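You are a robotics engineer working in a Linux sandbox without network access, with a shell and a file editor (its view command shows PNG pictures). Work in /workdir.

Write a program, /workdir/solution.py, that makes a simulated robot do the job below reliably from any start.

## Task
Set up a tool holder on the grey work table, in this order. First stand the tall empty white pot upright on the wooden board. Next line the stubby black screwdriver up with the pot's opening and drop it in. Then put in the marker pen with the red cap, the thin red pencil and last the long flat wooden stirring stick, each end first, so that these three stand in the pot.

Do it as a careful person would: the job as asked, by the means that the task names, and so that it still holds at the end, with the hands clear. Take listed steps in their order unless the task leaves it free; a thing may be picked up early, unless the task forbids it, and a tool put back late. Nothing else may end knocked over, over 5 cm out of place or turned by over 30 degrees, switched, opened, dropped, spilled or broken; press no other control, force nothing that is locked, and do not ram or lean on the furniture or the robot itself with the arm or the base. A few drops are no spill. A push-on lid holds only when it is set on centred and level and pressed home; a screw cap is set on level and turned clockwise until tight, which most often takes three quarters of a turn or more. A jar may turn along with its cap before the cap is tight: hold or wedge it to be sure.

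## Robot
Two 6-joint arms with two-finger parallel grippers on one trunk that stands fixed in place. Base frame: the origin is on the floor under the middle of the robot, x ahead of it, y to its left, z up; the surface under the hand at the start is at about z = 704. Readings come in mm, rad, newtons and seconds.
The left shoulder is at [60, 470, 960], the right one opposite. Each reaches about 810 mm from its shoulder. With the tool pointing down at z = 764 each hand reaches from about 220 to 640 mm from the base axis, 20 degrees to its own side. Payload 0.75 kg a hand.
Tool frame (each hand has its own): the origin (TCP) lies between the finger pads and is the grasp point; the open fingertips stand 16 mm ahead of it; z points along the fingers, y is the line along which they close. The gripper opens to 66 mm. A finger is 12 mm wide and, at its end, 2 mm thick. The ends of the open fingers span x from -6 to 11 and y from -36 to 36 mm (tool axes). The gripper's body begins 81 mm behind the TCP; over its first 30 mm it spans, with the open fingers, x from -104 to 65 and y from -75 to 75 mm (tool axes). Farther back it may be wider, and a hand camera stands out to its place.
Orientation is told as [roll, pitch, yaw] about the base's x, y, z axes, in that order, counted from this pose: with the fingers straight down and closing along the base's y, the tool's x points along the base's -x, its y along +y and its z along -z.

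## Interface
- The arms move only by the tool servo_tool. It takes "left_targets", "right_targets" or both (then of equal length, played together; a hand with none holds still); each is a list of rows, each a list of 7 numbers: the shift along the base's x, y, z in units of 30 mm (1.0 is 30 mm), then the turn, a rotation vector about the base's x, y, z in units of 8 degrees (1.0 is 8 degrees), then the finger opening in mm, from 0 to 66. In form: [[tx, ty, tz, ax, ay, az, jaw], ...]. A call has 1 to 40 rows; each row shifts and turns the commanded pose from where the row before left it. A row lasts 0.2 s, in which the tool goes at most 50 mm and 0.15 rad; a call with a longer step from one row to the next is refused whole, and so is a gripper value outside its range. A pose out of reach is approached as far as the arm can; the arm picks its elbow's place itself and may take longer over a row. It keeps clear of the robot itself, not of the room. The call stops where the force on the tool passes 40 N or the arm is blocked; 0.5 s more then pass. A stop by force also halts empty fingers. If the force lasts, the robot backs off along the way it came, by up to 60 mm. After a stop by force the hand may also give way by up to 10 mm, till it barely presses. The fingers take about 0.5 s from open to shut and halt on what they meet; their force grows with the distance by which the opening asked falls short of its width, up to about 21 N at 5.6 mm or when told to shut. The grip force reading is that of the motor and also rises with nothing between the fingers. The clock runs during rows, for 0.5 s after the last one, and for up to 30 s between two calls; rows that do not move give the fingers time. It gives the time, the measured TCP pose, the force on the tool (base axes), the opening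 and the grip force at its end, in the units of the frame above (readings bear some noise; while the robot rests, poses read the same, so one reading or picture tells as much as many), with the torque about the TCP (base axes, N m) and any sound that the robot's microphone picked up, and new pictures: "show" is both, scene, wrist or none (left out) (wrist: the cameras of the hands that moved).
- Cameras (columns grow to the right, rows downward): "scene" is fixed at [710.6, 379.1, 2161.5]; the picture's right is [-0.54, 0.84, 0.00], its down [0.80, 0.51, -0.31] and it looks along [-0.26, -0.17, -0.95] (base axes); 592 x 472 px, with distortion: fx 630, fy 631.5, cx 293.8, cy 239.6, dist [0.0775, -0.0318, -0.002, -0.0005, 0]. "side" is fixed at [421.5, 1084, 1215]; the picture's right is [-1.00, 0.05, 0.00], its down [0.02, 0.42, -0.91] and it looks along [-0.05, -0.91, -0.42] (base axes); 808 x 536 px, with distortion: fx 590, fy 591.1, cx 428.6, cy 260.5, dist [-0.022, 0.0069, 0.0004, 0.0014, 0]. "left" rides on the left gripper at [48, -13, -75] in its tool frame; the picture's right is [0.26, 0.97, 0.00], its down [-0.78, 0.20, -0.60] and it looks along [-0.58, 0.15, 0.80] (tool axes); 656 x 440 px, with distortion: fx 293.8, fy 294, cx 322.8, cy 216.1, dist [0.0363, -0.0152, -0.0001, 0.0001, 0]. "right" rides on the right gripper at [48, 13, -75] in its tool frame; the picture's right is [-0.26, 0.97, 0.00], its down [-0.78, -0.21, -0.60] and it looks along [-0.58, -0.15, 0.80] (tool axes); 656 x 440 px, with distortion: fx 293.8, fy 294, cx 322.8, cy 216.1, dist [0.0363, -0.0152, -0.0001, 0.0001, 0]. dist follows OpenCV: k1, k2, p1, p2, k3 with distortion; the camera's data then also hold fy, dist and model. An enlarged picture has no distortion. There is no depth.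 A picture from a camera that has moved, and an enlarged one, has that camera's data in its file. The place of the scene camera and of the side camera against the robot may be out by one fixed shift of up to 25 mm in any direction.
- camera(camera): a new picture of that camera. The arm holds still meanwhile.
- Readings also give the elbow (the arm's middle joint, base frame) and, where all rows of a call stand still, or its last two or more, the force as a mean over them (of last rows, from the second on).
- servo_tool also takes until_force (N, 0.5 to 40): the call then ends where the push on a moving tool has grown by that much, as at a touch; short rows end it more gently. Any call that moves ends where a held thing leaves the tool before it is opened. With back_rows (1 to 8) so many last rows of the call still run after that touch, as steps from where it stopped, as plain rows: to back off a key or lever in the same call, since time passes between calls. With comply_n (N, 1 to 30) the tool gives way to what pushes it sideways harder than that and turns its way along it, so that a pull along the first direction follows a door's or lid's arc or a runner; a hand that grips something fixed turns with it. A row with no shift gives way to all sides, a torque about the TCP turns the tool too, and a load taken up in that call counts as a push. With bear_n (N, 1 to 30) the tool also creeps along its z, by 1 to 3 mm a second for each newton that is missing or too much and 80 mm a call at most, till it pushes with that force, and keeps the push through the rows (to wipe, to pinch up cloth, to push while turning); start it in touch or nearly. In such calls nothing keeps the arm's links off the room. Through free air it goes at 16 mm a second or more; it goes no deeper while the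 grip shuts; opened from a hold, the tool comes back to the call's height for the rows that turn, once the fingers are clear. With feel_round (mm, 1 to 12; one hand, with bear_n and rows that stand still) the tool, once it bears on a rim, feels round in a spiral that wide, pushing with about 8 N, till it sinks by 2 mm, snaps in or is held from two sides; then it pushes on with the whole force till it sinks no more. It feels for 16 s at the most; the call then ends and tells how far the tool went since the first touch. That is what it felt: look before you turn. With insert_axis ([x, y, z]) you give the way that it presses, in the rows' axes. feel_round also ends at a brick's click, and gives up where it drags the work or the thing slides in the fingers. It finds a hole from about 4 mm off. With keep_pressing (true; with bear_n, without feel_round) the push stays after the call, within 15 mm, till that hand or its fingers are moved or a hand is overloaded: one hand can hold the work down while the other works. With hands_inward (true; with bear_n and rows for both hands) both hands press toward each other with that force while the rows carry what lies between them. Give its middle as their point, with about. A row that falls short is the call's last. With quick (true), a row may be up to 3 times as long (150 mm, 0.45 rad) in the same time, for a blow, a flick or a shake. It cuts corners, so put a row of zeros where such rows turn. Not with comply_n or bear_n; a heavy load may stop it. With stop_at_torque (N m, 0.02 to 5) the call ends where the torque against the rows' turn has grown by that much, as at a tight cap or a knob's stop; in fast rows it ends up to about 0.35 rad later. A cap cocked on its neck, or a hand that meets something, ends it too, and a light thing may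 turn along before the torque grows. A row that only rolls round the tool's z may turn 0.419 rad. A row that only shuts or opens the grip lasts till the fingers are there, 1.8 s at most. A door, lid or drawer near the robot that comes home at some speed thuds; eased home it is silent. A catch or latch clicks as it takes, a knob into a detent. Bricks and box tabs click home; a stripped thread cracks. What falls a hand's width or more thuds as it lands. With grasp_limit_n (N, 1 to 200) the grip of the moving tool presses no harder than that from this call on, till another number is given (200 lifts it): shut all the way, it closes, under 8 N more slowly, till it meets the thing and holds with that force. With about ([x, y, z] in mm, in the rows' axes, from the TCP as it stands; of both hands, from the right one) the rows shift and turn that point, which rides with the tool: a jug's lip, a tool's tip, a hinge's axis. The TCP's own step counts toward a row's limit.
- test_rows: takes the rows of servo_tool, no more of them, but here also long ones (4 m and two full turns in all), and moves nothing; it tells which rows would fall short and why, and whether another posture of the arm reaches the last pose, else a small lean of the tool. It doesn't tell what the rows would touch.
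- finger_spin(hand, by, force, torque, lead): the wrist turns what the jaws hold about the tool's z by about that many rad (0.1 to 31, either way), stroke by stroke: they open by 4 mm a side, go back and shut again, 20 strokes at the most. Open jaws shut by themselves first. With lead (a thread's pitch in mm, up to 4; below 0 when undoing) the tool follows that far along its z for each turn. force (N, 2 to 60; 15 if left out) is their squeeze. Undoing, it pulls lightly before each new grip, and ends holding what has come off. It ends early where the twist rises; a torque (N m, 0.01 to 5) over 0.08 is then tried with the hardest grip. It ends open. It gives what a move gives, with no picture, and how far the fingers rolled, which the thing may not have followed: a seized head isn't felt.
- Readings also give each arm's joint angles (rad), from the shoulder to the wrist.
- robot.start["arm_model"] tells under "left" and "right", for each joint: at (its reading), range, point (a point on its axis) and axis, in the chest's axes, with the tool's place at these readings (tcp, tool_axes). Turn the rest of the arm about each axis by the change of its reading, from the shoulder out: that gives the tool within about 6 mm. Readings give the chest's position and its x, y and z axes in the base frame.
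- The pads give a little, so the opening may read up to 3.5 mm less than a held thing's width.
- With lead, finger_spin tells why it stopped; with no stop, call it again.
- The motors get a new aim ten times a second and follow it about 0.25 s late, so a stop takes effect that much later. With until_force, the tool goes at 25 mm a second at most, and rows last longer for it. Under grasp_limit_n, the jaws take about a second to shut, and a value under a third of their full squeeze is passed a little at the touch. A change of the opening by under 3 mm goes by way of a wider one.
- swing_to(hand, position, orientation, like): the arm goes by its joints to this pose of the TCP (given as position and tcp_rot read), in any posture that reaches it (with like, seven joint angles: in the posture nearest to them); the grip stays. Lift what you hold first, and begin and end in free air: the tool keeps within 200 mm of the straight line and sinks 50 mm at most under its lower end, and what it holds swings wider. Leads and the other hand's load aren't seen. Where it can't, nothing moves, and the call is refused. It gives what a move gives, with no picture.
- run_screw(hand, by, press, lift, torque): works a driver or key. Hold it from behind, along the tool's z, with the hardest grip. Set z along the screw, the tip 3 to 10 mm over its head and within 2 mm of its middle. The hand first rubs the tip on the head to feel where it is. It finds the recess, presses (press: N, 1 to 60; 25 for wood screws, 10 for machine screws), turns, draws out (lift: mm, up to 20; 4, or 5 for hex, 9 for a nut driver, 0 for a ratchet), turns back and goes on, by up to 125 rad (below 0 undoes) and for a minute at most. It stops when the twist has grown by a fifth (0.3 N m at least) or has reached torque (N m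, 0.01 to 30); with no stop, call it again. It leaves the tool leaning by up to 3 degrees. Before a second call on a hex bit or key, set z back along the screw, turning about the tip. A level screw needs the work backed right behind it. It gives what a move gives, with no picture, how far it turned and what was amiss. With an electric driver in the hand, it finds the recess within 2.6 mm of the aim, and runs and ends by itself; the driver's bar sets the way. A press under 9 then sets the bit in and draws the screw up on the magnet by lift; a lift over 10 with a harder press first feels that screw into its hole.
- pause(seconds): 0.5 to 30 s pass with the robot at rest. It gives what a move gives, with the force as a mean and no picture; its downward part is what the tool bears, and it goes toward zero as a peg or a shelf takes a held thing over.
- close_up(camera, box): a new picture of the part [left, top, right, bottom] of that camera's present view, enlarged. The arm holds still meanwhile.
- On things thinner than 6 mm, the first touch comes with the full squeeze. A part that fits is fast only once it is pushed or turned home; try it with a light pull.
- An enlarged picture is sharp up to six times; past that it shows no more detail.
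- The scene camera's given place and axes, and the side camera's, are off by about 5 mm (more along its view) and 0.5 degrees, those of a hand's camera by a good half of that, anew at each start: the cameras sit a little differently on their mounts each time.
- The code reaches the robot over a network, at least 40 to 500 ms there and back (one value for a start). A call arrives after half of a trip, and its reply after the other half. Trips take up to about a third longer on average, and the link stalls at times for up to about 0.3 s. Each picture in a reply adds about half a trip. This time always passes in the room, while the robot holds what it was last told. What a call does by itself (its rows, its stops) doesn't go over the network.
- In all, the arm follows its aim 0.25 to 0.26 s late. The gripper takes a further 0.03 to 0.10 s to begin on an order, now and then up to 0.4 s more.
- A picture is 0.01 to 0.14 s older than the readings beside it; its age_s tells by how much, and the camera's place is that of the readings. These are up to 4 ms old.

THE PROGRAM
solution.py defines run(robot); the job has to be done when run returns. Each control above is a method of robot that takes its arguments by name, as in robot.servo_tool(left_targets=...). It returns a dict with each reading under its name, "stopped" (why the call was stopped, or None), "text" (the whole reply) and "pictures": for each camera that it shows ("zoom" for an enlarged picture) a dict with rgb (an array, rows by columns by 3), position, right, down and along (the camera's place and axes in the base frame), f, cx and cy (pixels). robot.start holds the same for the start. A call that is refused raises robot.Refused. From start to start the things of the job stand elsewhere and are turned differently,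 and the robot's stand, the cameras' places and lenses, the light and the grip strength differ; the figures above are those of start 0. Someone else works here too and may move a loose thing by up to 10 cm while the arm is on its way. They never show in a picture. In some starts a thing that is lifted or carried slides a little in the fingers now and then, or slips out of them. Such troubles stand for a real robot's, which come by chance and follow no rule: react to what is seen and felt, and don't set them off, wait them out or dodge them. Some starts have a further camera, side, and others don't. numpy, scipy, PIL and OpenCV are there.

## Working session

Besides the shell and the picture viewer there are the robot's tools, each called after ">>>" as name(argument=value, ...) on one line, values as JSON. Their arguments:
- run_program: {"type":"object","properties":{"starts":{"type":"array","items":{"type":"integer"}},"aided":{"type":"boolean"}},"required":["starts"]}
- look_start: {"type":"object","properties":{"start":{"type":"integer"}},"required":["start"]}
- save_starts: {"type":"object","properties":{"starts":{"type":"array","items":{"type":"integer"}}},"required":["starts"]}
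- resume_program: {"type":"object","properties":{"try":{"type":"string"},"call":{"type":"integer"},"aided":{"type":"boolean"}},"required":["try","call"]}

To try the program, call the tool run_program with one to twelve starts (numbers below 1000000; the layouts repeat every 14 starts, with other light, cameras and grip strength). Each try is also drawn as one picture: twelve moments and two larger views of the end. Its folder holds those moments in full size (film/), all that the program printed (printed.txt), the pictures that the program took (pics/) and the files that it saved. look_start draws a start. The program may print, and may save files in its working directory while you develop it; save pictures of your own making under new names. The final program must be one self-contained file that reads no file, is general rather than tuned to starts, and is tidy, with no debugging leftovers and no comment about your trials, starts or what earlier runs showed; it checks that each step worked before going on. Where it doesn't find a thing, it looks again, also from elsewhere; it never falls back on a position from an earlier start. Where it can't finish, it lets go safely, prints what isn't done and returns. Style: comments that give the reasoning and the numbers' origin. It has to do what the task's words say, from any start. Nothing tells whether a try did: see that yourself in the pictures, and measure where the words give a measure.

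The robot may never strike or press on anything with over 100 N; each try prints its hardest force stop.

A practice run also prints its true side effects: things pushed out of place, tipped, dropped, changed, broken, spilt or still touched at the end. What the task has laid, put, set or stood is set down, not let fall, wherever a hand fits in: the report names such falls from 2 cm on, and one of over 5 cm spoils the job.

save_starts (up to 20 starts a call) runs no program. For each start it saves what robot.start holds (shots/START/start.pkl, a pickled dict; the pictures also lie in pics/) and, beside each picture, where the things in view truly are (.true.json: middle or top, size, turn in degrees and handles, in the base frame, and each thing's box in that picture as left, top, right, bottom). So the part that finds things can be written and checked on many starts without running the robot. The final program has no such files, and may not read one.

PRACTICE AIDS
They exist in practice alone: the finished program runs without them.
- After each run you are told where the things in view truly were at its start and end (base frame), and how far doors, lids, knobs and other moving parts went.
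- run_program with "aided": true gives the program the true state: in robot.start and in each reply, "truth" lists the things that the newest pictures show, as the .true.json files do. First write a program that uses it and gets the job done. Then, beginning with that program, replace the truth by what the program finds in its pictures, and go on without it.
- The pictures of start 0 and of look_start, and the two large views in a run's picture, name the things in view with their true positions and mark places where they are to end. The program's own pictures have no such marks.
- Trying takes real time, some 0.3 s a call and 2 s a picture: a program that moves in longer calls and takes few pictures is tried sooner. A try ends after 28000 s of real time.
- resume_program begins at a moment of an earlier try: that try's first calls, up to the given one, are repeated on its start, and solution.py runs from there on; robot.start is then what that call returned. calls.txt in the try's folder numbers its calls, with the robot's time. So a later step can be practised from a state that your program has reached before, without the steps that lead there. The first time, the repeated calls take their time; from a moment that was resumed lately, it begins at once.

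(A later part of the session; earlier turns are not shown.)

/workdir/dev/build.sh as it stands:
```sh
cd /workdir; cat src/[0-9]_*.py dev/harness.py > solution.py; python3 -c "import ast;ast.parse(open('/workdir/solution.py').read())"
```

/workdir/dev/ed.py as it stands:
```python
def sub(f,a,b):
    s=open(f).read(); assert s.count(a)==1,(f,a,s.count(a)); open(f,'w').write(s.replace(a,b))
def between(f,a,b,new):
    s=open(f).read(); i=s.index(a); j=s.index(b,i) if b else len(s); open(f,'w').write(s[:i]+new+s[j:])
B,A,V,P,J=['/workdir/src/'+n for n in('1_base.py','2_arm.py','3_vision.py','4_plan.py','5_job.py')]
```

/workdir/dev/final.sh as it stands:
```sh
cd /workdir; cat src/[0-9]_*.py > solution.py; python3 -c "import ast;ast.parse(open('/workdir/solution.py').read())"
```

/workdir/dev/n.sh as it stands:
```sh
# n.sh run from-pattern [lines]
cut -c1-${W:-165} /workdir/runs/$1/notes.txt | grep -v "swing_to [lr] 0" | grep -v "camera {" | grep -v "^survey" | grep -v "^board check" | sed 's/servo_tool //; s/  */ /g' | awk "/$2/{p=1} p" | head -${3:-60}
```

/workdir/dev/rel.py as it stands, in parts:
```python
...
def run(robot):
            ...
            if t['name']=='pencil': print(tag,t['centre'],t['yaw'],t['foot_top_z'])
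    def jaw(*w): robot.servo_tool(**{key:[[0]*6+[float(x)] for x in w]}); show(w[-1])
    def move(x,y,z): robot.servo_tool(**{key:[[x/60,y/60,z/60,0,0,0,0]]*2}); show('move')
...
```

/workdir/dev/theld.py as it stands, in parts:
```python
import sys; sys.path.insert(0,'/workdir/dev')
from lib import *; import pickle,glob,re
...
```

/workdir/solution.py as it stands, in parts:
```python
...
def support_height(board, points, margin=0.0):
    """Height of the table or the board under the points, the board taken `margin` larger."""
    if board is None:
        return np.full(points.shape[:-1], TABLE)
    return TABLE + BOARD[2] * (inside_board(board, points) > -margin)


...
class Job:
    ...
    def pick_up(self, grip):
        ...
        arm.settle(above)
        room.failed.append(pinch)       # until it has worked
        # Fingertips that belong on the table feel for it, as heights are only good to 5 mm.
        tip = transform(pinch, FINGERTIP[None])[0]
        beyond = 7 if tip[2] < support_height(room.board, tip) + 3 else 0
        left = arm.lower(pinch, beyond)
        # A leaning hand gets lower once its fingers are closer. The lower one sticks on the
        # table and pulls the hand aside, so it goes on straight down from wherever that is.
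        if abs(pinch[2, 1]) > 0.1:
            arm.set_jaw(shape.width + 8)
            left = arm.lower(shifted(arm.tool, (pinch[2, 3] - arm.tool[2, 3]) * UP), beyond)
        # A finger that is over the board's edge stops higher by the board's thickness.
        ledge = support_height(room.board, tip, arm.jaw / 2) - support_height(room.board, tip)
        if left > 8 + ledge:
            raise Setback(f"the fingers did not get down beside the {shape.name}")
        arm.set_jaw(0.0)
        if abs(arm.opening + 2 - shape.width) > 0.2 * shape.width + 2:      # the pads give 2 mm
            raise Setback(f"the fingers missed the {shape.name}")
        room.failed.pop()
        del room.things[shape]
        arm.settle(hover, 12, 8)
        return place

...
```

View /tmp/ends.png

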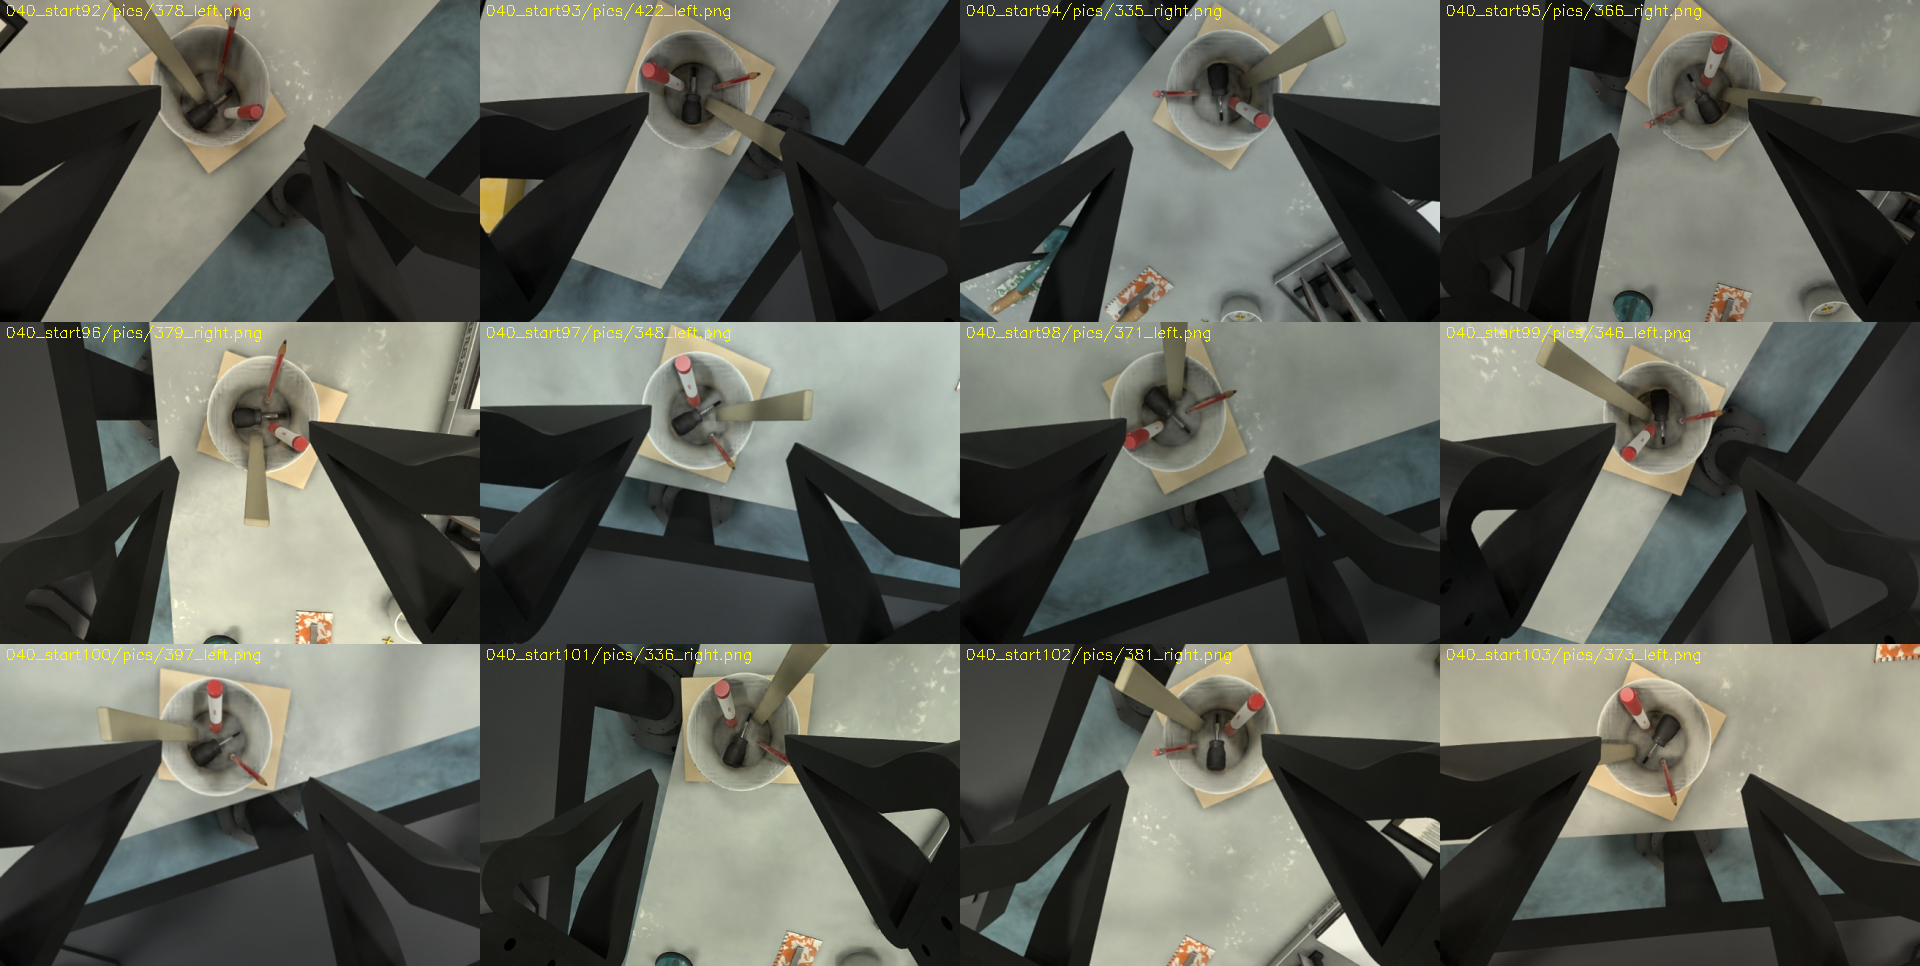

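View /workdir/runs/040_start93/film.png

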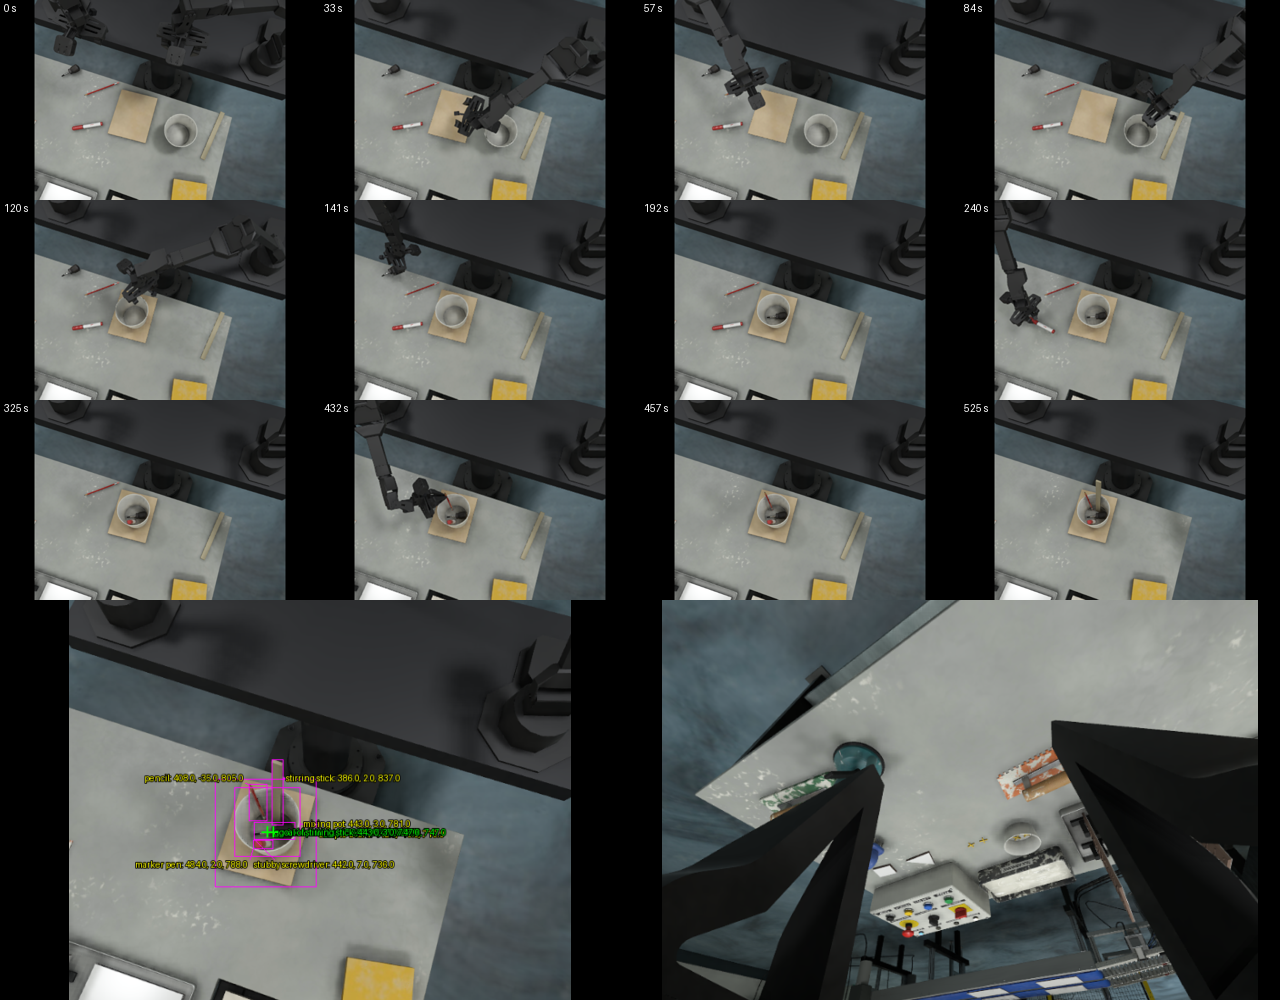

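>>> run_program(starts=[104,105,106,107,108,109,110,111,112,113,118,119])

```text
start 104: the program ran to its end; ended at 451 s after 373 calls; force stops 0; side effects: none; picture: runs/041_start104/film.png
truly, at the start (base frame, mm): mixing pot middle [486.0, 91.0, 769.0], turned 78.0 degrees; sample board middle [407.0, -137.0, 710.0], turned 2.0 degrees; stubby screwdriver middle [476.0, -505.0, 720.0], turned -134.0 degrees; marker pen middle [555.0, -293.0, 713.0], turned 162.0 degrees; pencil middle [361.0, -325.0, 708.0], turned -144.0 degrees; stirring stick middle [482.0, 283.0, 708.0], turned 10.0 degrees
truly, at the end (base frame, mm): mixing pot middle [401.0, -127.0, 781.0], turned 84.0 degrees; sample board middle [407.0, -137.0, 710.0], turned 2.0 degrees; stubby screwdriver middle [394.0, -131.0, 736.0], turned -37.0 degrees; marker pen middle [443.0, -118.0, 787.0], turned 25.0 degrees; pencil middle [375.0, -174.0, 805.0], turned 50.0 degrees; stirring stick middle [401.0, -70.0, 839.0], turned -88.0 degrees; lifter lever middle [408.0, -650.0, 766.0], turned to 48.0 degrees (shut 48.0, open 0.0); suction lifter middle [430.0, -650.0, 760.0], turned -90.0 degrees
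truly, parts that move: lifter lever turns from 48 (shut) to 0 (open) degrees: 48 at the start, 48 to 48 on the way, 48 at the end
Setback while putting in the pencil: stopped (right hand): the held thing left the tool; the commanded pose is now the measured one

start 105: the program ran to its end; ended at 534 s after 353 calls; force stops 0; side effects: none; picture: runs/041_start105/film.png
truly, at the start (base frame, mm): mixing pot middle [418.0, 339.0, 769.0], turned 97.0 degrees; sample board middle [345.0, 134.0, 710.0], turned 170.0 degrees; stubby screwdriver middle [305.0, -129.0, 720.0], turned -103.0 degrees; marker pen middle [389.0, -24.0, 713.0], turned 171.0 degrees; pencil middle [474.0, -193.0, 708.0], turned -103.0 degrees; stirring stick middle [359.0, 495.0, 708.0], turned -11.0 degrees; tiling sponge middle [630.0, 575.0, 727.0]
truly, at the end (base frame, mm): mixing pot middle [342.0, 141.0, 781.0], turned 101.0 degrees; sample board middle [345.0, 134.0, 710.0], turned 170.0 degrees; stubby screwdriver middle [337.0, 142.0, 734.0], turned -98.0 degrees; marker pen middle [377.0, 128.0, 787.0], turned 160.0 degrees; pencil middle [339.0, 152.0, 787.0], turned 58.0 degrees; stirring stick middle [285.0, 135.0, 839.0], turned -160.0 degrees; lifter lever middle [358.0, -600.0, 766.0], turned to 48.0 degrees (shut 48.0, open 0.0); suction lifter middle [380.0, -600.0, 760.0], turned -90.0 degrees
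truly, parts that move: lifter lever turns from 48 (shut) to 0 (open) degrees: 48 at the start, 48 to 48 on the way, 48 at the end
Setback while putting in the marker: the marker is not where it was

start 106: the program ran to its end; ended at 416 s after 342 calls; force stops 0; side effects: none; picture: runs/041_start106/film.png
truly, at the start (base frame, mm): mixing pot middle [427.0, 238.0, 769.0], turned 2.0 degrees; sample board middle [550.0, 37.0, 710.0], turned -12.0 degrees; stubby screwdriver middle [390.0, -435.0, 720.0], turned 63.0 degrees; marker pen middle [458.0, -258.0, 713.0], turned 177.0 degrees; pencil middle [463.0, -198.0, 708.0], turned 5.0 degrees; stirring stick middle [550.0, 337.0, 708.0], turned -1.0 degrees
truly, at the end (base frame, mm): mixing pot middle [562.0, 30.0, 781.0], turned 5.0 degrees; sample board middle [550.0, 37.0, 710.0], turned -12.0 degrees; stubby screwdriver middle [564.0, 22.0, 734.0], turned 159.0 degrees; marker pen middle [520.0, 19.0, 788.0], turned -168.0 degrees; pencil middle [559.0, -23.0, 805.0], turned 101.0 degrees; stirring stick middle [561.0, 84.0, 833.0], turned -81.0 degrees; lifter lever middle [459.0, -700.0, 766.0], turned to 48.0 degrees (shut 48.0, open 0.0); suction lifter middle [480.0, -700.0, 760.0], turned -90.0 degrees
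truly, parts that move: lifter lever turns from 48 (shut) to 0 (open) degrees: 48 at the start, 48 to 48 on the way, 48 at the end
Setback while putting in the screwdriver: the screwdriver is not where it was

start 107: the program ran to its end; ended at 478 s after 378 calls; force stops 0; side effects: none; picture: runs/041_start107/film.png
truly, at the start (base frame, mm): mixing pot middle [460.0, 213.0, 769.0], turned -131.0 degrees; sample board middle [442.0, -13.0, 710.0], turned 4.0 degrees; stubby screwdriver middle [335.0, -377.0, 720.0], turned -41.0 degrees; marker pen middle [554.0, -194.0, 713.0], turned -61.0 degrees; pencil middle [365.0, -202.0, 708.0], turned -49.0 degrees; stirring stick middle [411.0, 364.0, 708.0], turned -8.0 degrees
truly, at the end (base frame, mm): mixing pot middle [443.0, -28.0, 781.0], turned -134.0 degrees; sample board middle [442.0, -13.0, 710.0], turned 4.0 degrees; stubby screwdriver middle [438.0, -35.0, 734.0], turned 113.0 degrees; marker pen middle [558.0, -191.0, 713.0], turned -56.0 degrees; pencil middle [365.0, -202.0, 708.0], turned -49.0 degrees; stirring stick middle [411.0, 364.0, 708.0], turned -8.0 degrees
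truly, parts that move: lifter lever turns from 48 (shut) to 0 (open) degrees: 48 at the start, 48 to 48 on the way, 48 at the end
Setback while standing the pot on the board: the pot is not where it was
Setback while putting in the marker: the fingers did not get down beside the marker
Setback while putting in the marker: the fingers did not get down beside the marker
Setback while putting in the marker: the fingers did not get down beside the marker
Setback while putting in the marker: the fingers did not get down beside the marker
Setback while putting in the marker: the fingers did not get down beside the marker
Setback while putting in the marker: the fingers did not get down beside the marker
Setback while putting in the marker: the fingers did not get down beside the marker
Setback while putting in the marker: the fingers did not get down beside the marker
Not done: putting in the marker; putting in the pencil; putting in the stick

start 108: the program ran to its end; ended at 424 s after 299 calls; force stops 0; side effects: none; picture: runs/041_start108/film.png
truly, at the start (base frame, mm): mixing pot middle [378.0, 102.0, 769.0], turned 111.0 degrees; sample board middle [388.0, -146.0, 710.0], turned -76.0 degrees; stubby screwdriver middle [491.0, -536.0, 720.0], turned 80.0 degrees; marker pen middle [418.0, -383.0, 713.0], turned 0.0 degrees; pencil middle [384.0, -516.0, 708.0], turned -43.0 degrees; stirring stick middle [473.0, 360.0, 708.0], turned 116.0 degrees; lifter lever middle [358.0, -650.0, 766.0], turned to 48.0 degrees (shut 48.0, open 0.0); suction lifter middle [380.0, -650.0, 760.0], turned -90.0 degrees
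truly, at the end (base frame, mm): mixing pot middle [385.0, -153.0, 781.0], turned 93.0 degrees; sample board middle [388.0, -146.0, 710.0], turned -76.0 degrees; stubby screwdriver middle [383.0, -149.0, 736.0], turned -27.0 degrees; marker pen middle [398.0, -190.0, 787.0], turned 107.0 degrees; pencil middle [431.0, -128.0, 805.0], turned -147.0 degrees; stirring stick middle [401.0, -97.0, 839.0], turned 77.0 degrees; lifter lever middle [358.0, -650.0, 766.0], turned to 48.0 degrees (shut 48.0, open 0.0); suction lifter middle [380.0, -650.0, 760.0], turned -90.0 degrees
truly, parts that move: lifter lever turns from 48 (shut) to 0 (open) degrees: 48 at the start, 48 to 48 on the way, 48 at the end

start 109: the program ran to its end; ended at 391 s after 341 calls; force stops 0; side effects: none; picture: runs/041_start109/film.png
truly, at the start (base frame, mm): mixing pot middle [386.0, 234.0, 769.0], turned -111.0 degrees; sample board middle [384.0, -40.0, 710.0], turned -22.0 degrees; stubby screwdriver middle [485.0, -446.0, 720.0], turned 116.0 degrees; marker pen middle [315.0, -263.0, 713.0], turned 98.0 degrees; pencil middle [522.0, -279.0, 708.0], turned 76.0 degrees; stirring stick middle [453.0, 461.0, 708.0], turned 38.0 degrees
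truly, at the end (base frame, mm): mixing pot middle [376.0, -46.0, 781.0], turned -119.0 degrees; sample board middle [384.0, -40.0, 710.0], turned -22.0 degrees; stubby screwdriver middle [371.0, -49.0, 736.0], turned -7.0 degrees; marker pen middle [402.0, -18.0, 787.0], turned -135.0 degrees; pencil middle [350.0, -92.0, 805.0], turned 53.0 degrees; stirring stick middle [400.0, -96.0, 839.0], turned 106.0 degrees; lifter lever middle [359.0, -600.0, 766.0], turned to 48.0 degrees (shut 48.0, open 0.0); suction lifter middle [380.0, -600.0, 760.0], turned -90.0 degrees
truly, parts that move: lifter lever turns from 48 (shut) to 0 (open) degrees: 48 at the start, 48 to 48 on the way, 48 at the end

start 110: the program ran to its end; ended at 525 s after 373 calls; force stops 0; side effects: none; picture: runs/041_start110/film.png
truly, at the start (base frame, mm): mixing pot middle [424.0, 144.0, 769.0], turned -7.0 degrees; sample board middle [462.0, -81.0, 710.0], turned -18.0 degrees; stubby screwdriver middle [424.0, -487.0, 720.0], turned 55.0 degrees; marker pen middle [332.0, -227.0, 713.0], turned -180.0 degrees; pencil middle [351.0, -327.0, 708.0], turned 13.0 degrees; stirring stick middle [325.0, 360.0, 708.0], turned 57.0 degrees
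truly, at the end (base frame, mm): mixing pot middle [457.0, -74.0, 781.0], turned 26.0 degrees; sample board middle [462.0, -81.0, 710.0], turned -18.0 degrees; stubby screwdriver middle [451.0, -78.0, 736.0], turned -3.0 degrees; marker pen middle [466.0, -33.0, 787.0], turned -106.0 degrees; pencil middle [492.0, -110.0, 804.0], turned -47.0 degrees; stirring stick middle [454.0, -129.0, 835.0], turned 90.0 degrees; lifter lever middle [359.0, -650.0, 766.0], turned to 48.0 degrees (shut 48.0, open 0.0); suction lifter middle [380.0, -650.0, 760.0], turned -90.0 degrees
truly, parts that move: lifter lever turns from 48 (shut) to 0 (open) degrees: 48 at the start, 48 to 48 on the way, 48 at the end
Setback while putting in the pencil: the pencil is not where it was
Setback while putting in the stick: stopped (left hand): the held thing left the tool; the commanded pose is now the measured one

start 111: the program ran to its end; ended at 586 s after 349 calls; force stops 0; side effects: none; picture: runs/041_start111/film.png
truly, at the start (base frame, mm): mixing pot middle [375.0, 244.0, 769.0], turned -174.0 degrees; sample board middle [400.0, 47.0, 710.0], turned 173.0 degrees; stubby screwdriver middle [352.0, -345.0, 720.0], turned -112.0 degrees; marker pen middle [355.0, -146.0, 713.0], turned -47.0 degrees; pencil middle [343.0, -235.0, 708.0], turned -8.0 degrees; stirring stick middle [458.0, 413.0, 708.0], turned 29.0 degrees
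truly, at the end (base frame, mm): mixing pot middle [389.0, 49.0, 781.0], turned -171.0 degrees; sample board middle [400.0, 47.0, 710.0], turned 173.0 degrees; stubby screwdriver middle [383.0, 46.0, 736.0], turned -20.0 degrees; marker pen middle [416.0, 78.0, 787.0], turned -140.0 degrees; pencil middle [353.0, 10.0, 805.0], turned -129.0 degrees; stirring stick middle [400.0, -8.0, 839.0], turned 94.0 degrees; lifter lever middle [359.0, -600.0, 766.0], turned to 48.0 degrees (shut 48.0, open 0.0); suction lifter middle [380.0, -600.0, 760.0], turned -90.0 degrees
truly, parts that move: lifter lever turns from 48 (shut) to 0 (open) degrees: 48 at the start, 48 to 48 on the way, 48 at the end
Setback while putting in the pencil: stopped in row 7 (right hand): the held thing left the tool; the commanded pose is now the measured one
Setback while putting in the stick: the stick is not where it was

start 112: the program ran to its end; ended at 420 s after 335 calls; force stops 0; side effects: none; picture: runs/041_start112/film.png
truly, at the start (base frame, mm): mixing pot middle [526.0, 339.0, 769.0], turned 16.0 degrees; sample board middle [458.0, 29.0, 710.0], turned -172.0 degrees; stubby screwdriver middle [353.0, -187.0, 720.0], turned -175.0 degrees; marker pen middle [364.0, -133.0, 713.0], turned 176.0 degrees; pencil middle [505.0, -195.0, 708.0], turned -170.0 degrees; stirring stick middle [466.0, 543.0, 708.0], turned -21.0 degrees
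truly, at the end (base frame, mm): mixing pot middle [458.0, 36.0, 781.0], turned 23.0 degrees; sample board middle [458.0, 29.0, 710.0], turned -172.0 degrees; stubby screwdriver middle [464.0, 32.0, 734.0], turned -165.0 degrees; marker pen middle [447.0, 74.0, 787.0], turned 103.0 degrees; pencil middle [457.0, -15.0, 804.0], turned -89.0 degrees; stirring stick middle [414.0, 2.0, 839.0], turned 19.0 degrees; lifter lever middle [409.0, -700.0, 766.0], turned to 48.0 degrees (shut 48.0, open 0.0); suction lifter middle [430.0, -700.0, 760.0], turned -90.0 degrees
truly, parts that move: lifter lever turns from 48 (shut) to 0 (open) degrees: 48 at the start, 48 to 48 on the way, 48 at the end

start 113: the program ran to its end; ended at 384 s after 318 calls; force stops 0; side effects: none; picture: runs/041_start113/film.png
truly, at the start (base frame, mm): mixing pot middle [471.0, 279.0, 769.0], turned -174.0 degrees; sample board middle [389.0, 36.0, 710.0], turned 98.0 degrees; stubby screwdriver middle [377.0, -335.0, 720.0], turned 61.0 degrees; marker pen middle [430.0, -120.0, 713.0], turned 0.0 degrees; pencil middle [512.0, -280.0, 708.0], turned -144.0 degrees; stirring stick middle [519.0, 475.0, 708.0], turned 123.0 degrees
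truly, at the end (base frame, mm): mixing pot middle [398.0, 29.0, 781.0], turned -171.0 degrees; sample board middle [389.0, 36.0, 710.0], turned 98.0 degrees; stubby screwdriver middle [402.0, 26.0, 737.0], turned 137.0 degrees; marker pen middle [407.0, 71.0, 788.0], turned -107.0 degrees; pencil middle [361.0, -5.0, 804.0], turned -134.0 degrees; stirring stick middle [345.0, 28.0, 832.0], turned 178.0 degrees; lifter lever middle [408.0, -700.0, 766.0], turned to 48.0 degrees (shut 48.0, open 0.0); suction lifter middle [430.0, -700.0, 760.0], turned -90.0 degrees
truly, parts that move: lifter lever turns from 48 (shut) to 0 (open) degrees: 48 at the start, 48 to 48 on the way, 48 at the end

start 118: the program ran to its end; ended at 461 s after 334 calls; force stops 0; side effects: none; picture: runs/041_start118/film.png
truly, at the start (base frame, mm): mixing pot middle [486.0, 91.0, 769.0], turned 78.0 degrees; sample board middle [407.0, -137.0, 710.0], turned 2.0 degrees; stubby screwdriver middle [476.0, -505.0, 720.0], turned -134.0 degrees; marker pen middle [555.0, -293.0, 713.0], turned 162.0 degrees; pencil middle [361.0, -325.0, 708.0], turned -144.0 degrees; stirring stick middle [482.0, 283.0, 708.0], turned 10.0 degrees
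truly, at the end (base frame, mm): mixing pot middle [401.0, -125.0, 781.0], turned 80.0 degrees; sample board middle [407.0, -137.0, 710.0], turned 2.0 degrees; stubby screwdriver middle [393.0, -130.0, 736.0], turned -34.0 degrees; marker pen middle [434.0, -118.0, 786.0], turned 15.0 degrees; pencil middle [403.0, -177.0, 805.0], turned -84.0 degrees; stirring stick middle [405.0, -69.0, 839.0], turned -115.0 degrees; lifter lever middle [408.0, -650.0, 766.0], turned to 48.0 degrees (shut 48.0, open 0.0); suction lifter middle [430.0, -650.0, 760.0], turned -90.0 degrees
truly, parts that move: lifter lever turns from 48 (shut) to 0 (open) degrees: 48 at the start, 48 to 48 on the way, 48 at the end

start 119: the program ran to its end; ended at 375 s after 312 calls; force stops 0; side effects: none; picture: runs/041_start119/film.png
truly, at the start (base frame, mm): mixing pot middle [418.0, 339.0, 769.0], turned 97.0 degrees; sample board middle [345.0, 134.0, 710.0], turned 170.0 degrees; stubby screwdriver middle [305.0, -129.0, 720.0], turned -103.0 degrees; marker pen middle [389.0, -24.0, 713.0], turned 171.0 degrees; pencil middle [474.0, -193.0, 708.0], turned -103.0 degrees; stirring stick middle [359.0, 495.0, 708.0], turned -11.0 degrees
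truly, at the end (base frame, mm): mixing pot middle [344.0, 149.0, 781.0], turned 102.0 degrees; sample board middle [345.0, 134.0, 710.0], turned 170.0 degrees; stubby screwdriver middle [341.0, 155.0, 734.0], turned -99.0 degrees; marker pen middle [303.0, 127.0, 788.0], turned -150.0 degrees; pencil middle [395.0, 133.0, 805.0], turned -17.0 degrees; stirring stick middle [387.0, 184.0, 839.0], turned 52.0 degrees; lifter lever middle [359.0, -600.0, 766.0], turned to 48.0 degrees (shut 48.0, open 0.0); suction lifter middle [380.0, -600.0, 760.0], turned -90.0 degrees
truly, parts that move: lifter lever turns from 48 (shut) to 0 (open) degrees: 48 at the start, 48 to 48 on the way, 48 at the end
Setback while putting in the screwdriver: the screwdriver is not where it was
```

```bash
cd /workdir; grep -n "camera\|close_up" runs/041_start107/calls.txt | awk -F'[: ]' '{printf "%s ",$1}'; echo; ls runs/041_start107/pics/*.png | xargs -n1 basename | tail -n +5 | tr '\n' ' '; echo; sed -n 160,215p runs/041_start107/calls.txt | sed 's/ s / /;s/servo_tool/S/' | tr '\n' ';'
```

```text
7 11 14 18 22 26 28 35 39 43 47 51 54 58 59 60 64 68 71 75 79 95 111 115 118 122 140 159 163 167 170 188 192 199 217 221 224 242 246 249 268 272 279 300 304 308 327 331 334 351 355 361 
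008_scene.png 012_left.png 016_left.png 021_left.png 025_left.png 030_left.png 032_left.png 041_right.png 046_right.png 050_right.png 055_right.png 060_right.png 064_right.png 069_scene.png 070_zoom.png 071_scene.png 076_left.png 081_left.png 084_scene.png 089_left.png 093_left.png 112_zoom.png 131_left.png 136_scene.png 139_right.png 144_right.png 164_zoom.png 186_right.png 190_scene.png 194_right.png 198_right.png 217_scene.png 221_right.png 229_right.png 248_scene.png 252_right.png 256_right.png 275_scene.png 279_right.png 282_right.png 303_scene.png 307_right.png 315_right.png 337_scene.png 341_right.png 345_right.png 365_scene.png 369_right.png 372_right.png 390_scene.png 394_right.png 400_right.png 
160 183.7 swing_to;161 185.2 swing_to;162 186.6 swing_to;163 186.6 camera;164 190.6 swing_to;165 191.8 swing_to;166 193.1 swing_to;167 193.2 camera;168 202.3 swing_to;169 203.6 S;170 203.6 camera;171 204.9 S;172 205.9 S;173 206.7 S;174 207.9 S;175 208.9 S;176 209.7 S;177 210.9 S;178 211.7 S;179 212.5 S;180 213.3 S;181 214.1 S;182 215.4 S;183 217.6 S;184 218.8 S;185 220.0 swing_to;186 221.3 swing_to;187 222.6 swing_to;188 222.6 camera;189 226.5 swing_to;190 227.8 swing_to;191 229.1 swing_to;192 229.1 camera;193 237.2 swing_to;194 239.1 swing_to;195 240.0 swing_to;196 240.8 S;197 241.6 S;198 242.4 S;199 242.4 camera;200 243.7 S;201 244.5 S;202 245.5 S;203 246.5 S;204 247.3 S;205 248.5 S;206 249.3 S;207 250.1 S;208 250.9 S;209 251.7 S;210 252.7 S;211 254.1 S;212 256.3 S;213 257.5 S;214 258.7 swing_to;215 260.0 swing_to;
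```

```bash
cd /workdir; sh dev/build.sh
```

```text
(no output)
```

>>> run_program(starts=[107], aided=true)

```text
start 107: the program ran to its end; ended at 452 s after 359 calls; force stops 0; side effects: none; picture: runs/042_start107/film.png
truly, at the start (base frame, mm): mixing pot middle [460.0, 213.0, 769.0], turned -131.0 degrees; sample board middle [442.0, -13.0, 710.0], turned 4.0 degrees; stubby screwdriver middle [335.0, -377.0, 720.0], turned -41.0 degrees; marker pen middle [554.0, -194.0, 713.0], turned -61.0 degrees; pencil middle [365.0, -202.0, 708.0], turned -49.0 degrees; stirring stick middle [411.0, 364.0, 708.0], turned -8.0 degrees
truly, at the end (base frame, mm): mixing pot middle [432.0, 8.0, 781.0], turned -128.0 degrees; sample board middle [442.0, -13.0, 710.0], turned 4.0 degrees; stubby screwdriver middle [429.0, 10.0, 736.0], turned -31.0 degrees; marker pen middle [563.0, -188.0, 714.0], turned -57.0 degrees; pencil middle [365.0, -202.0, 708.0], turned -49.0 degrees; stirring stick middle [411.0, 364.0, 708.0], turned -8.0 degrees
truly, parts that move: lifter lever turns from 48 (shut) to 0 (open) degrees: 48 at the start, 48 to 48 on the way, 48 at the end
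Setback while putting in the marker: the fingers did not get down beside the marker
Setback while putting in the marker: the fingers did not get down beside the marker
Setback while putting in the marker: the fingers did not get down beside the marker
Setback while putting in the marker: the fingers did not get down beside the marker
Setback while putting in the marker: the fingers did not get down beside the marker
Setback while putting in the marker: the fingers did not get down beside the marker
Setback while putting in the marker: the fingers did not get down beside the marker
Setback while putting in the marker: the fingers did not get down beside the marker
Not done: putting in the marker; putting in the pencil; putting in the stick
```

```bash
cd /workdir; cp bak/final_040.py solution.py; grep "^touch\|PLAN\|^low look\|REGRIP\|^pinch_pot\|^carry_pot\|HELD" runs/042_start107/notes.txt | cut -c1-130 | sed 's/  */ /g'; W=140 sh dev/n.sh 042_start107 "===== marker" 52
```

```text
low look board 0.824999988079071 [-25.1 -12.54 0. ]
low look board 0.824999988079071 [-39.09 -24.87 0. ]
low look board 0.7441266179084778 [-17.66 -6.22 0. ]
low look board 0.6045298278331757 [-41.18 9.95 0. ]
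low look board 0.6312500238418579 [-13.87 20.05 0. ]
low look board 0.7250000238418579 [-20.38 -4.63 0. ]
low look board 0.824999988079071 [-19.88 -27.99 0. ]
low look board 0.7250000238418579 [-25.55 -28.75 0. ]
low look board 0.9160312414169312 [ 3.48 -22.62 0. ]
low look board 0.7873783084578463 [-40.01 -28.37 0. ]
low look board 0.824999988079071 [-25.47 7.96 0. ]
low look board 0.800000011920929 [-26.69 -25.25 0. ]
low look board 1.0 [-0.45 -0.82 0. ]
pinch_pot 0.18746620469585196
carry_pot -0.4111732002390909
PLAN screwdriver right cost 2.10 end 1 slant 25 lean -0 goal [451.52 -10.76 845.33] [ 0.3 -0.17 -0.94]
low look screwdriver 0.9911696268245578 [-2.71 0.01 0. ]
touch -0.408543666262176
HELD stubby screwdriver middle off (tool axes) [ 6.26 -6.15 1.7 ] tilt 73 expected 70 z [865.0, 970.0]
PLAN marker right cost 4.98 end -1 slant -30 lean -15 goal [466.72 14.89 793.92] [0.18 0.1 0.98]
REGRIP? 1.4220183931904427 [ 550.25 -228.89 713. ] [-0.17 -0.98 0. ]
low look marker 0.6499999761581421 [ 4.5 0.51 -0. ]
touch 12.176611438029795
touch 9.13215522837379
PLAN marker right cost 5.00 end -1 slant -30 lean -15 goal [466.72 14.89 793.92] [0.18 0.1 0.98]
REGRIP? 1.4260356068813156 [ 550.64 -228.55 713. ] [-0.17 -0.98 0. ]
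low look marker 0.8280972992070019 [-10.6 1.74 0. ]
touch 12.29513066628806
touch 10.10551290806427
PLAN marker right cost 9.70 end 1 slant -23 lean 15 goal [462.84 12.65 799.78] [-0.2 -0.11 -0.97]
REGRIP? 1.5048839518817723 [ 556.36 -224.88 713. ] [ 0.94 -0.34 0. ]
low look marker 0.7997298762202263 [4.11 0.44 0. ]
touch 12.58336691305476
touch 9.980390727144936
PLAN marker right cost 9.74 end -1 slant -23 lean -15 goal [462.84 12.65 799.78] [0.2 0.11 0.97]
REGRIP? 3.509373073279136 [ 556.85 -224.76 713. ] [ 0.94 -0.34 0. ]
low look marker 0.7952981740236282 [4.01 0.04 0. ]
touch 12.50270955006647
touch 10.380600888141316
PLAN marker right cost 9.73 end -1 slant -23 lean -15 goal [462.84 12.65 799.78] [0.2 0.11 0.97]
REGRIP? 3.534467422600304 [ 556.61 -224.84 713. ] [-0.17 -0.98 0. ]
low look marker 0.6499999761581421 [4.23 2.93 0. ]
touch 12.35321859141834
touch 9.982288526908974
PLAN marker right cost 9.77 end -1 slant -23 lean -15 goal [462.84 12.65 799.78] [0.2 0.11 0.97]
REGRIP? 3.546475004379257 [ 556.8 -224.74 713. ] [-0.17 -0.98 0. ]
low look marker 0.8206616397947073 [-11.52 3.82 -0. ]
touch 12.600202666340806
touch 10.188367639893727
PLAN marker right cost 11.98 end -1 slant -23 lean -15 goal [462.84 12.65 799.78] [0.2 0.11 0.97]
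REGRIP? 5.479510703818787 [ 557.27 -223.95 713. ] [ 0.94 -0.34 0. ]
low look marker 0.7931012883782387 [3.84 0.19 0. ]
touch 12.442649697630372
touch 9.74027331946479
PLAN marker right cost 11.96 end -1 slant -23 lean -15 goal [462.84 12.65 799.78] [0.2 0.11 0.97]
REGRIP? 4.477440311125444 [ 557.02 -224.34 713. ] [ 0.94 -0.34 0. ]
low look marker 0.3499999940395355 [-4.92 2.53 0. ]
touch 11.772279998391355
touch 10.023193534849042
===== marker
STATE 3 marker call 148
locate marker 0.9943102616816759 [ 548. -197.22 713. ] [ 0.46 -0.89 0. ]
locate marker 0.9999999701976776 [ 550.25 -196.89 713. ] [ 0.46 -0.89 0. ]
PLAN marker right cost 4.98 end -1 slant -30 lean -15 goal [466.72 14.89 793.92] [0.18 0.1 0.98]
REGRIP? 1.4220183931904427 [ 550.25 -228.89 713. ] [-0.17 -0.98 0. ]
 #158 r 3 t183.8 [ 576. -234. 774.] [0.39 0.8 1.34 0.16 0.72 1.36] F [20. 8. -6.] P-5.9 w 65.8 
low look marker 0.6499999761581421 [ 4.5 0.51 -0. ]
 #160 r 3 t185.2 [ 579. -230. 762.] [0.39 0.83 1.34 0.18 0.67 1.32] F [-11. -4. 4.] P3.9 w 45.7 
 #161 r 2 t186.2 [ 576. -232. 739.] [0.39 0.88 1.32 0.19 0.66 1.31] F [-19. -7. 5.] P3.3 w 45.7 
 #162 r 2 t187.3 [ 575. -233. 731.] [0.39 0.9 1.32 0.19 0.66 1.31] F [-17. -6. 6.] P4.6 w 45.7 
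 #163 r 2 t188.3 [ 576. -234. 728.] [0.39 0.9 1.31 0.19 0.65 1.31] F [-20. -8. 11.] P8.3 w 45.9 
 #164 r 1 t189.1 [ 577. -233. 728.] [0.39 0.9 1.31 0.19 0.65 1.31] F [-11. -4. 3.] P2.2 w 46.0 
touch 12.176611438029795
 #165 r 2 t190.2 [ 577. -234. 729.] [0.39 0.9 1.31 0.18 0.65 1.32] F [-18. -7. 4.] P2.2 w 27.7 
 #166 r 2 t191.2 [ 577. -234. 726.] [0.39 0.91 1.31 0.18 0.65 1.32] F [-18. -7. 8.] P5.8 w 27.8 
 #167 r 1 t192.0 [ 579. -234. 726.] [0.39 0.91 1.31 0.18 0.64 1.32] F [-20. -9. 12.] P9.8 w 28.1 
 #168 r 1 t192.8 [ 579. -234. 727.] [0.39 0.91 1.31 0.18 0.64 1.32] F [-11. -5. 5.] P3.5 w 27.9 
touch 9.13215522837379
!!!!! Setback while putting in the marker: the fingers did not get down beside the marker
 #169 r 4 t194.2 [ 582. -232. 728.] [0.39 0.91 1.3 0.19 0.64 1.32] F [-1. 0. 4.] P3.9 w 40.0 
 #170 r 8 t196.4 [ 574. -235. 793.] [0.39 0.78 1.31 0.16 0.81 1.36] F [-4. -1. -8.] P-7.3 w 40.2 
 #171 r 2 t197.6 [ 575. -236. 794.] [0.39 0.78 1.3 0.15 0.81 1.37] F [-0. 0. -8.] P-7.8 w 66.1 
===== marker
STATE 4 marker call 171
locate marker 0.9949938487261534 [ 548.24 -197.11 713. ] [ 0.47 -0.88 0. ]
locate marker 0.9999999701976776 [ 550.64 -196.55 713. ] [ 0.46 -0.89 0. ]
PLAN marker right cost 5.00 end -1 slant -30 lean -15 goal [466.72 14.89 793.92] [0.18 0.1 0.98]
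REGRIP? 1.4260356068813156 [ 550.64 -228.55 713. ] [-0.17 -0.98 0. ]
 #183 r 1 t217.4 [ 574. -234. 770.] [ 0.39 0.81 1.33 0.16 0.72 -1.79] F [-3. -2. 3.] P3.1 w 66.1 
low look marker 0.8280972992070019 [-10.6 1.74 0. ]
 #185 r 3 t218.8 [ 575. -231. 738.] [ 0.39 0.89 1.31 0.19 0.69 -1.84] F [-16. -7. 6.] P4.2 w 45.8 
 #186 r 1 t219.6 [ 579. -230. 740.] [ 0.39 0.89 1.29 0.2 0.68 -1.86] F [-15. -5. 4.] P2.8 w 45.8 
 #187 r 2 t220.6 [ 580. -231. 733.] [ 0.39 0.9 1.29 0.19 0.67 -1.84] F [-16. -7. 5.] P3.9 w 45.8 
 #188 r 2 t221.6 [ 581. -231. 729.] [ 0.39 0.91 1.29 0.19 0.66 -1.84] F [-2. 0. 7.] P6.6 w 46.3 
 #189 r 2 t222.6 [ 581. -231. 729.] [ 0.39 0.91 1.29 0.2 0.66 -1.86] F [-10. -4. 10.] P8.4 w 46.6 
 #190 r 1 t223.3 [ 581. -231. 729.] [ 0.39 0.91 1.29 0.2 0.66 -1.86] F [-4. -1. 6.] P4.8 w 46.0 
touch 12.29513066628806
 #191 r 2 t224.5 [ 581. -231. 729.] [ 0.39 0.91 1.29 0.2 0.66 -1.86] F [1. 1. 3.] P2.8 w 28.1 
 #192 r 1 t225.3 [ 580. -231. 727.] [ 0.39 0.92 1.29 0.2 0.66 -1.86] F [-6. -3. 9.] P7.9 w 28.2 
 #193 r 1 t226.1 [ 580. -231. 727.] [ 0.39 0.92 1.29 0.2 0.66 -1.86] F [-17. -6. 15.] P12.4 w 28.6 
 #194 r 1 t226.9 [ 581. -231. 726.] [ 0.39 0.92 1.29 0.21 0.66 -1.86] F [-26. -10. 20.] P16.5 w 29.0 
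 #195 r 1 t227.7 [ 581. -231. 727.] [ 0.39 0.92 1.29 0.21 0.66 -1.86] F [-8. -2. 8.] P7.1 w 28.8 
touch 10.10551290806427
!!!!! Setback while putting in the marker: the fingers did not get down beside the marker
 #196 r 4 t229.1 [ 583. -230. 729.] [ 0.39 0.92 1.29 0.2 0.65 -1.86] F [-0. 1. 4.] P4.1 w 40.6 
 #197 r 8 t231.3 [ 573. -234. 791.] [ 0.39 0.79 1.29 0.16 0.82 -1.82] F [-3. -1. -9.] P-8.0 w 40.9 
 #198 r 2 t232.6 [ 573. -234. 793.] [ 0.39 0.78 1.29 0.16 0.82 -1.82] F [ 4. 2. -7.] P-6.8 w 66.1 
===== marker
STATE 5 marker call 198
locate marker 0.9701998457312584 [ 556.37 -192.1 713. ] [ 0.51 -0.86 0. ]
locate marker 0.9999885678262217 [ 556.36 -192.88 713. ] [ 0.51 -0.86 0. ]
```

```bash
cd /workdir; cat > /tmp/e.py <<'E'
import sys; sys.path.insert(0,'/workdir/dev')
from ed import *
sub(J,'''        # A finger that is over the board's edge stops higher by the board's thickness.
        ledge = support_height(room.board, tip, arm.jaw / 2) - support_height(room.board, tip)
        if left > 8 + ledge:
''','''        # The hand stops higher if it leans, or if a finger is over the board's edge. A poor
        # height would be the same at every try, so each further one is judged more leniently.
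        ledge = support_height(room.board, tip, arm.jaw / 2) - support_height(room.board, tip)
        if left - ledge - lean * arm.jaw / 2 > 6 + 2 * len(room.failed):
''')
sub(J,'''        if abs(pinch[2, 1]) > 0.1:
''','''        lean = abs(pinch[2, 1])
        if lean > 0.1:
''')
E
python3 /tmp/e.py; sh dev/final.sh; python3 dev/lint.py; sed -n '/def pick_up/,/def lay_down/p' solution.py; cp solution.py bak/final_043.py; cp -r src bak/src_043
```

```text
unused global run
unused function run
    def pick_up(self, grip):
        """Take a last look, pinch the thing and lift it; returns where it lay."""
        room, arm, shape = self.room, grip.arm, grip.shape
        place = room.things[shape]
        pinch, _, hover = grip.approach(place)
        self.travel(arm, arm.solve(hover, grip.bend))
        arm.settle(hover, 5)
        score, seen = refind_lying(shape, self.hand_view(arm), room.board, place, 0)
        if score < STILL_THERE:
            raise Setback(f"the {shape.name} is not where it was")
        # From here one end is out of sight, so the place along its length is kept as it was.
        place = shifted(seen, seen[:3, 0] * (seen[:3, 0] @ (place[:3, 3] - seen[:3, 3])))
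        pinch, above, hover = grip.approach(place)
        _, arm.jaw = grip.opening(room, place)
        arm.settle(above)
        room.failed.append(pinch)       # until it has worked
        # Fingertips that belong on the table feel for it, as heights are only good to 5 mm.
        tip = transform(pinch, FINGERTIP[None])[0]
        beyond = 7 if tip[2] < support_height(room.board, tip) + 3 else 0
        left = arm.lower(pinch, beyond)
        # A leaning hand gets lower once its fingers are closer. The lower one sticks on the
        # table and pulls the hand aside, so it goes on straight down from wherever that is.
        lean = abs(pinch[2, 1])
        if lean > 0.1:
            arm.set_jaw(shape.width + 8)
            left = arm.lower(shifted(arm.tool, (pinch[2, 3] - arm.tool[2, 3]) * UP), beyond)
        # The hand stops higher if it leans, or if a finger is over the board's edge. A poor
        # height would be the same at every try, so each further one is judged more leniently.
        ledge = support_height(room.board, tip, arm.jaw / 2) - support_height(room.board, tip)
        if left - ledge - lean * arm.jaw / 2 > 6 + 2 * len(room.failed):
            raise Setback(f"the fingers did not get down beside the {shape.name}")
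        arm.set_jaw(0.0)
        if abs(arm.opening + 2 - shape.width) > 0.2 * shape.width + 2:      # the pads give 2 mm
            raise Setback(f"the fingers missed the {shape.name}")
        room.failed.pop()
        del room.things[shape]
        arm.settle(hover, 12, 8)
        return place

    def lay_down(self, grip, place):
```

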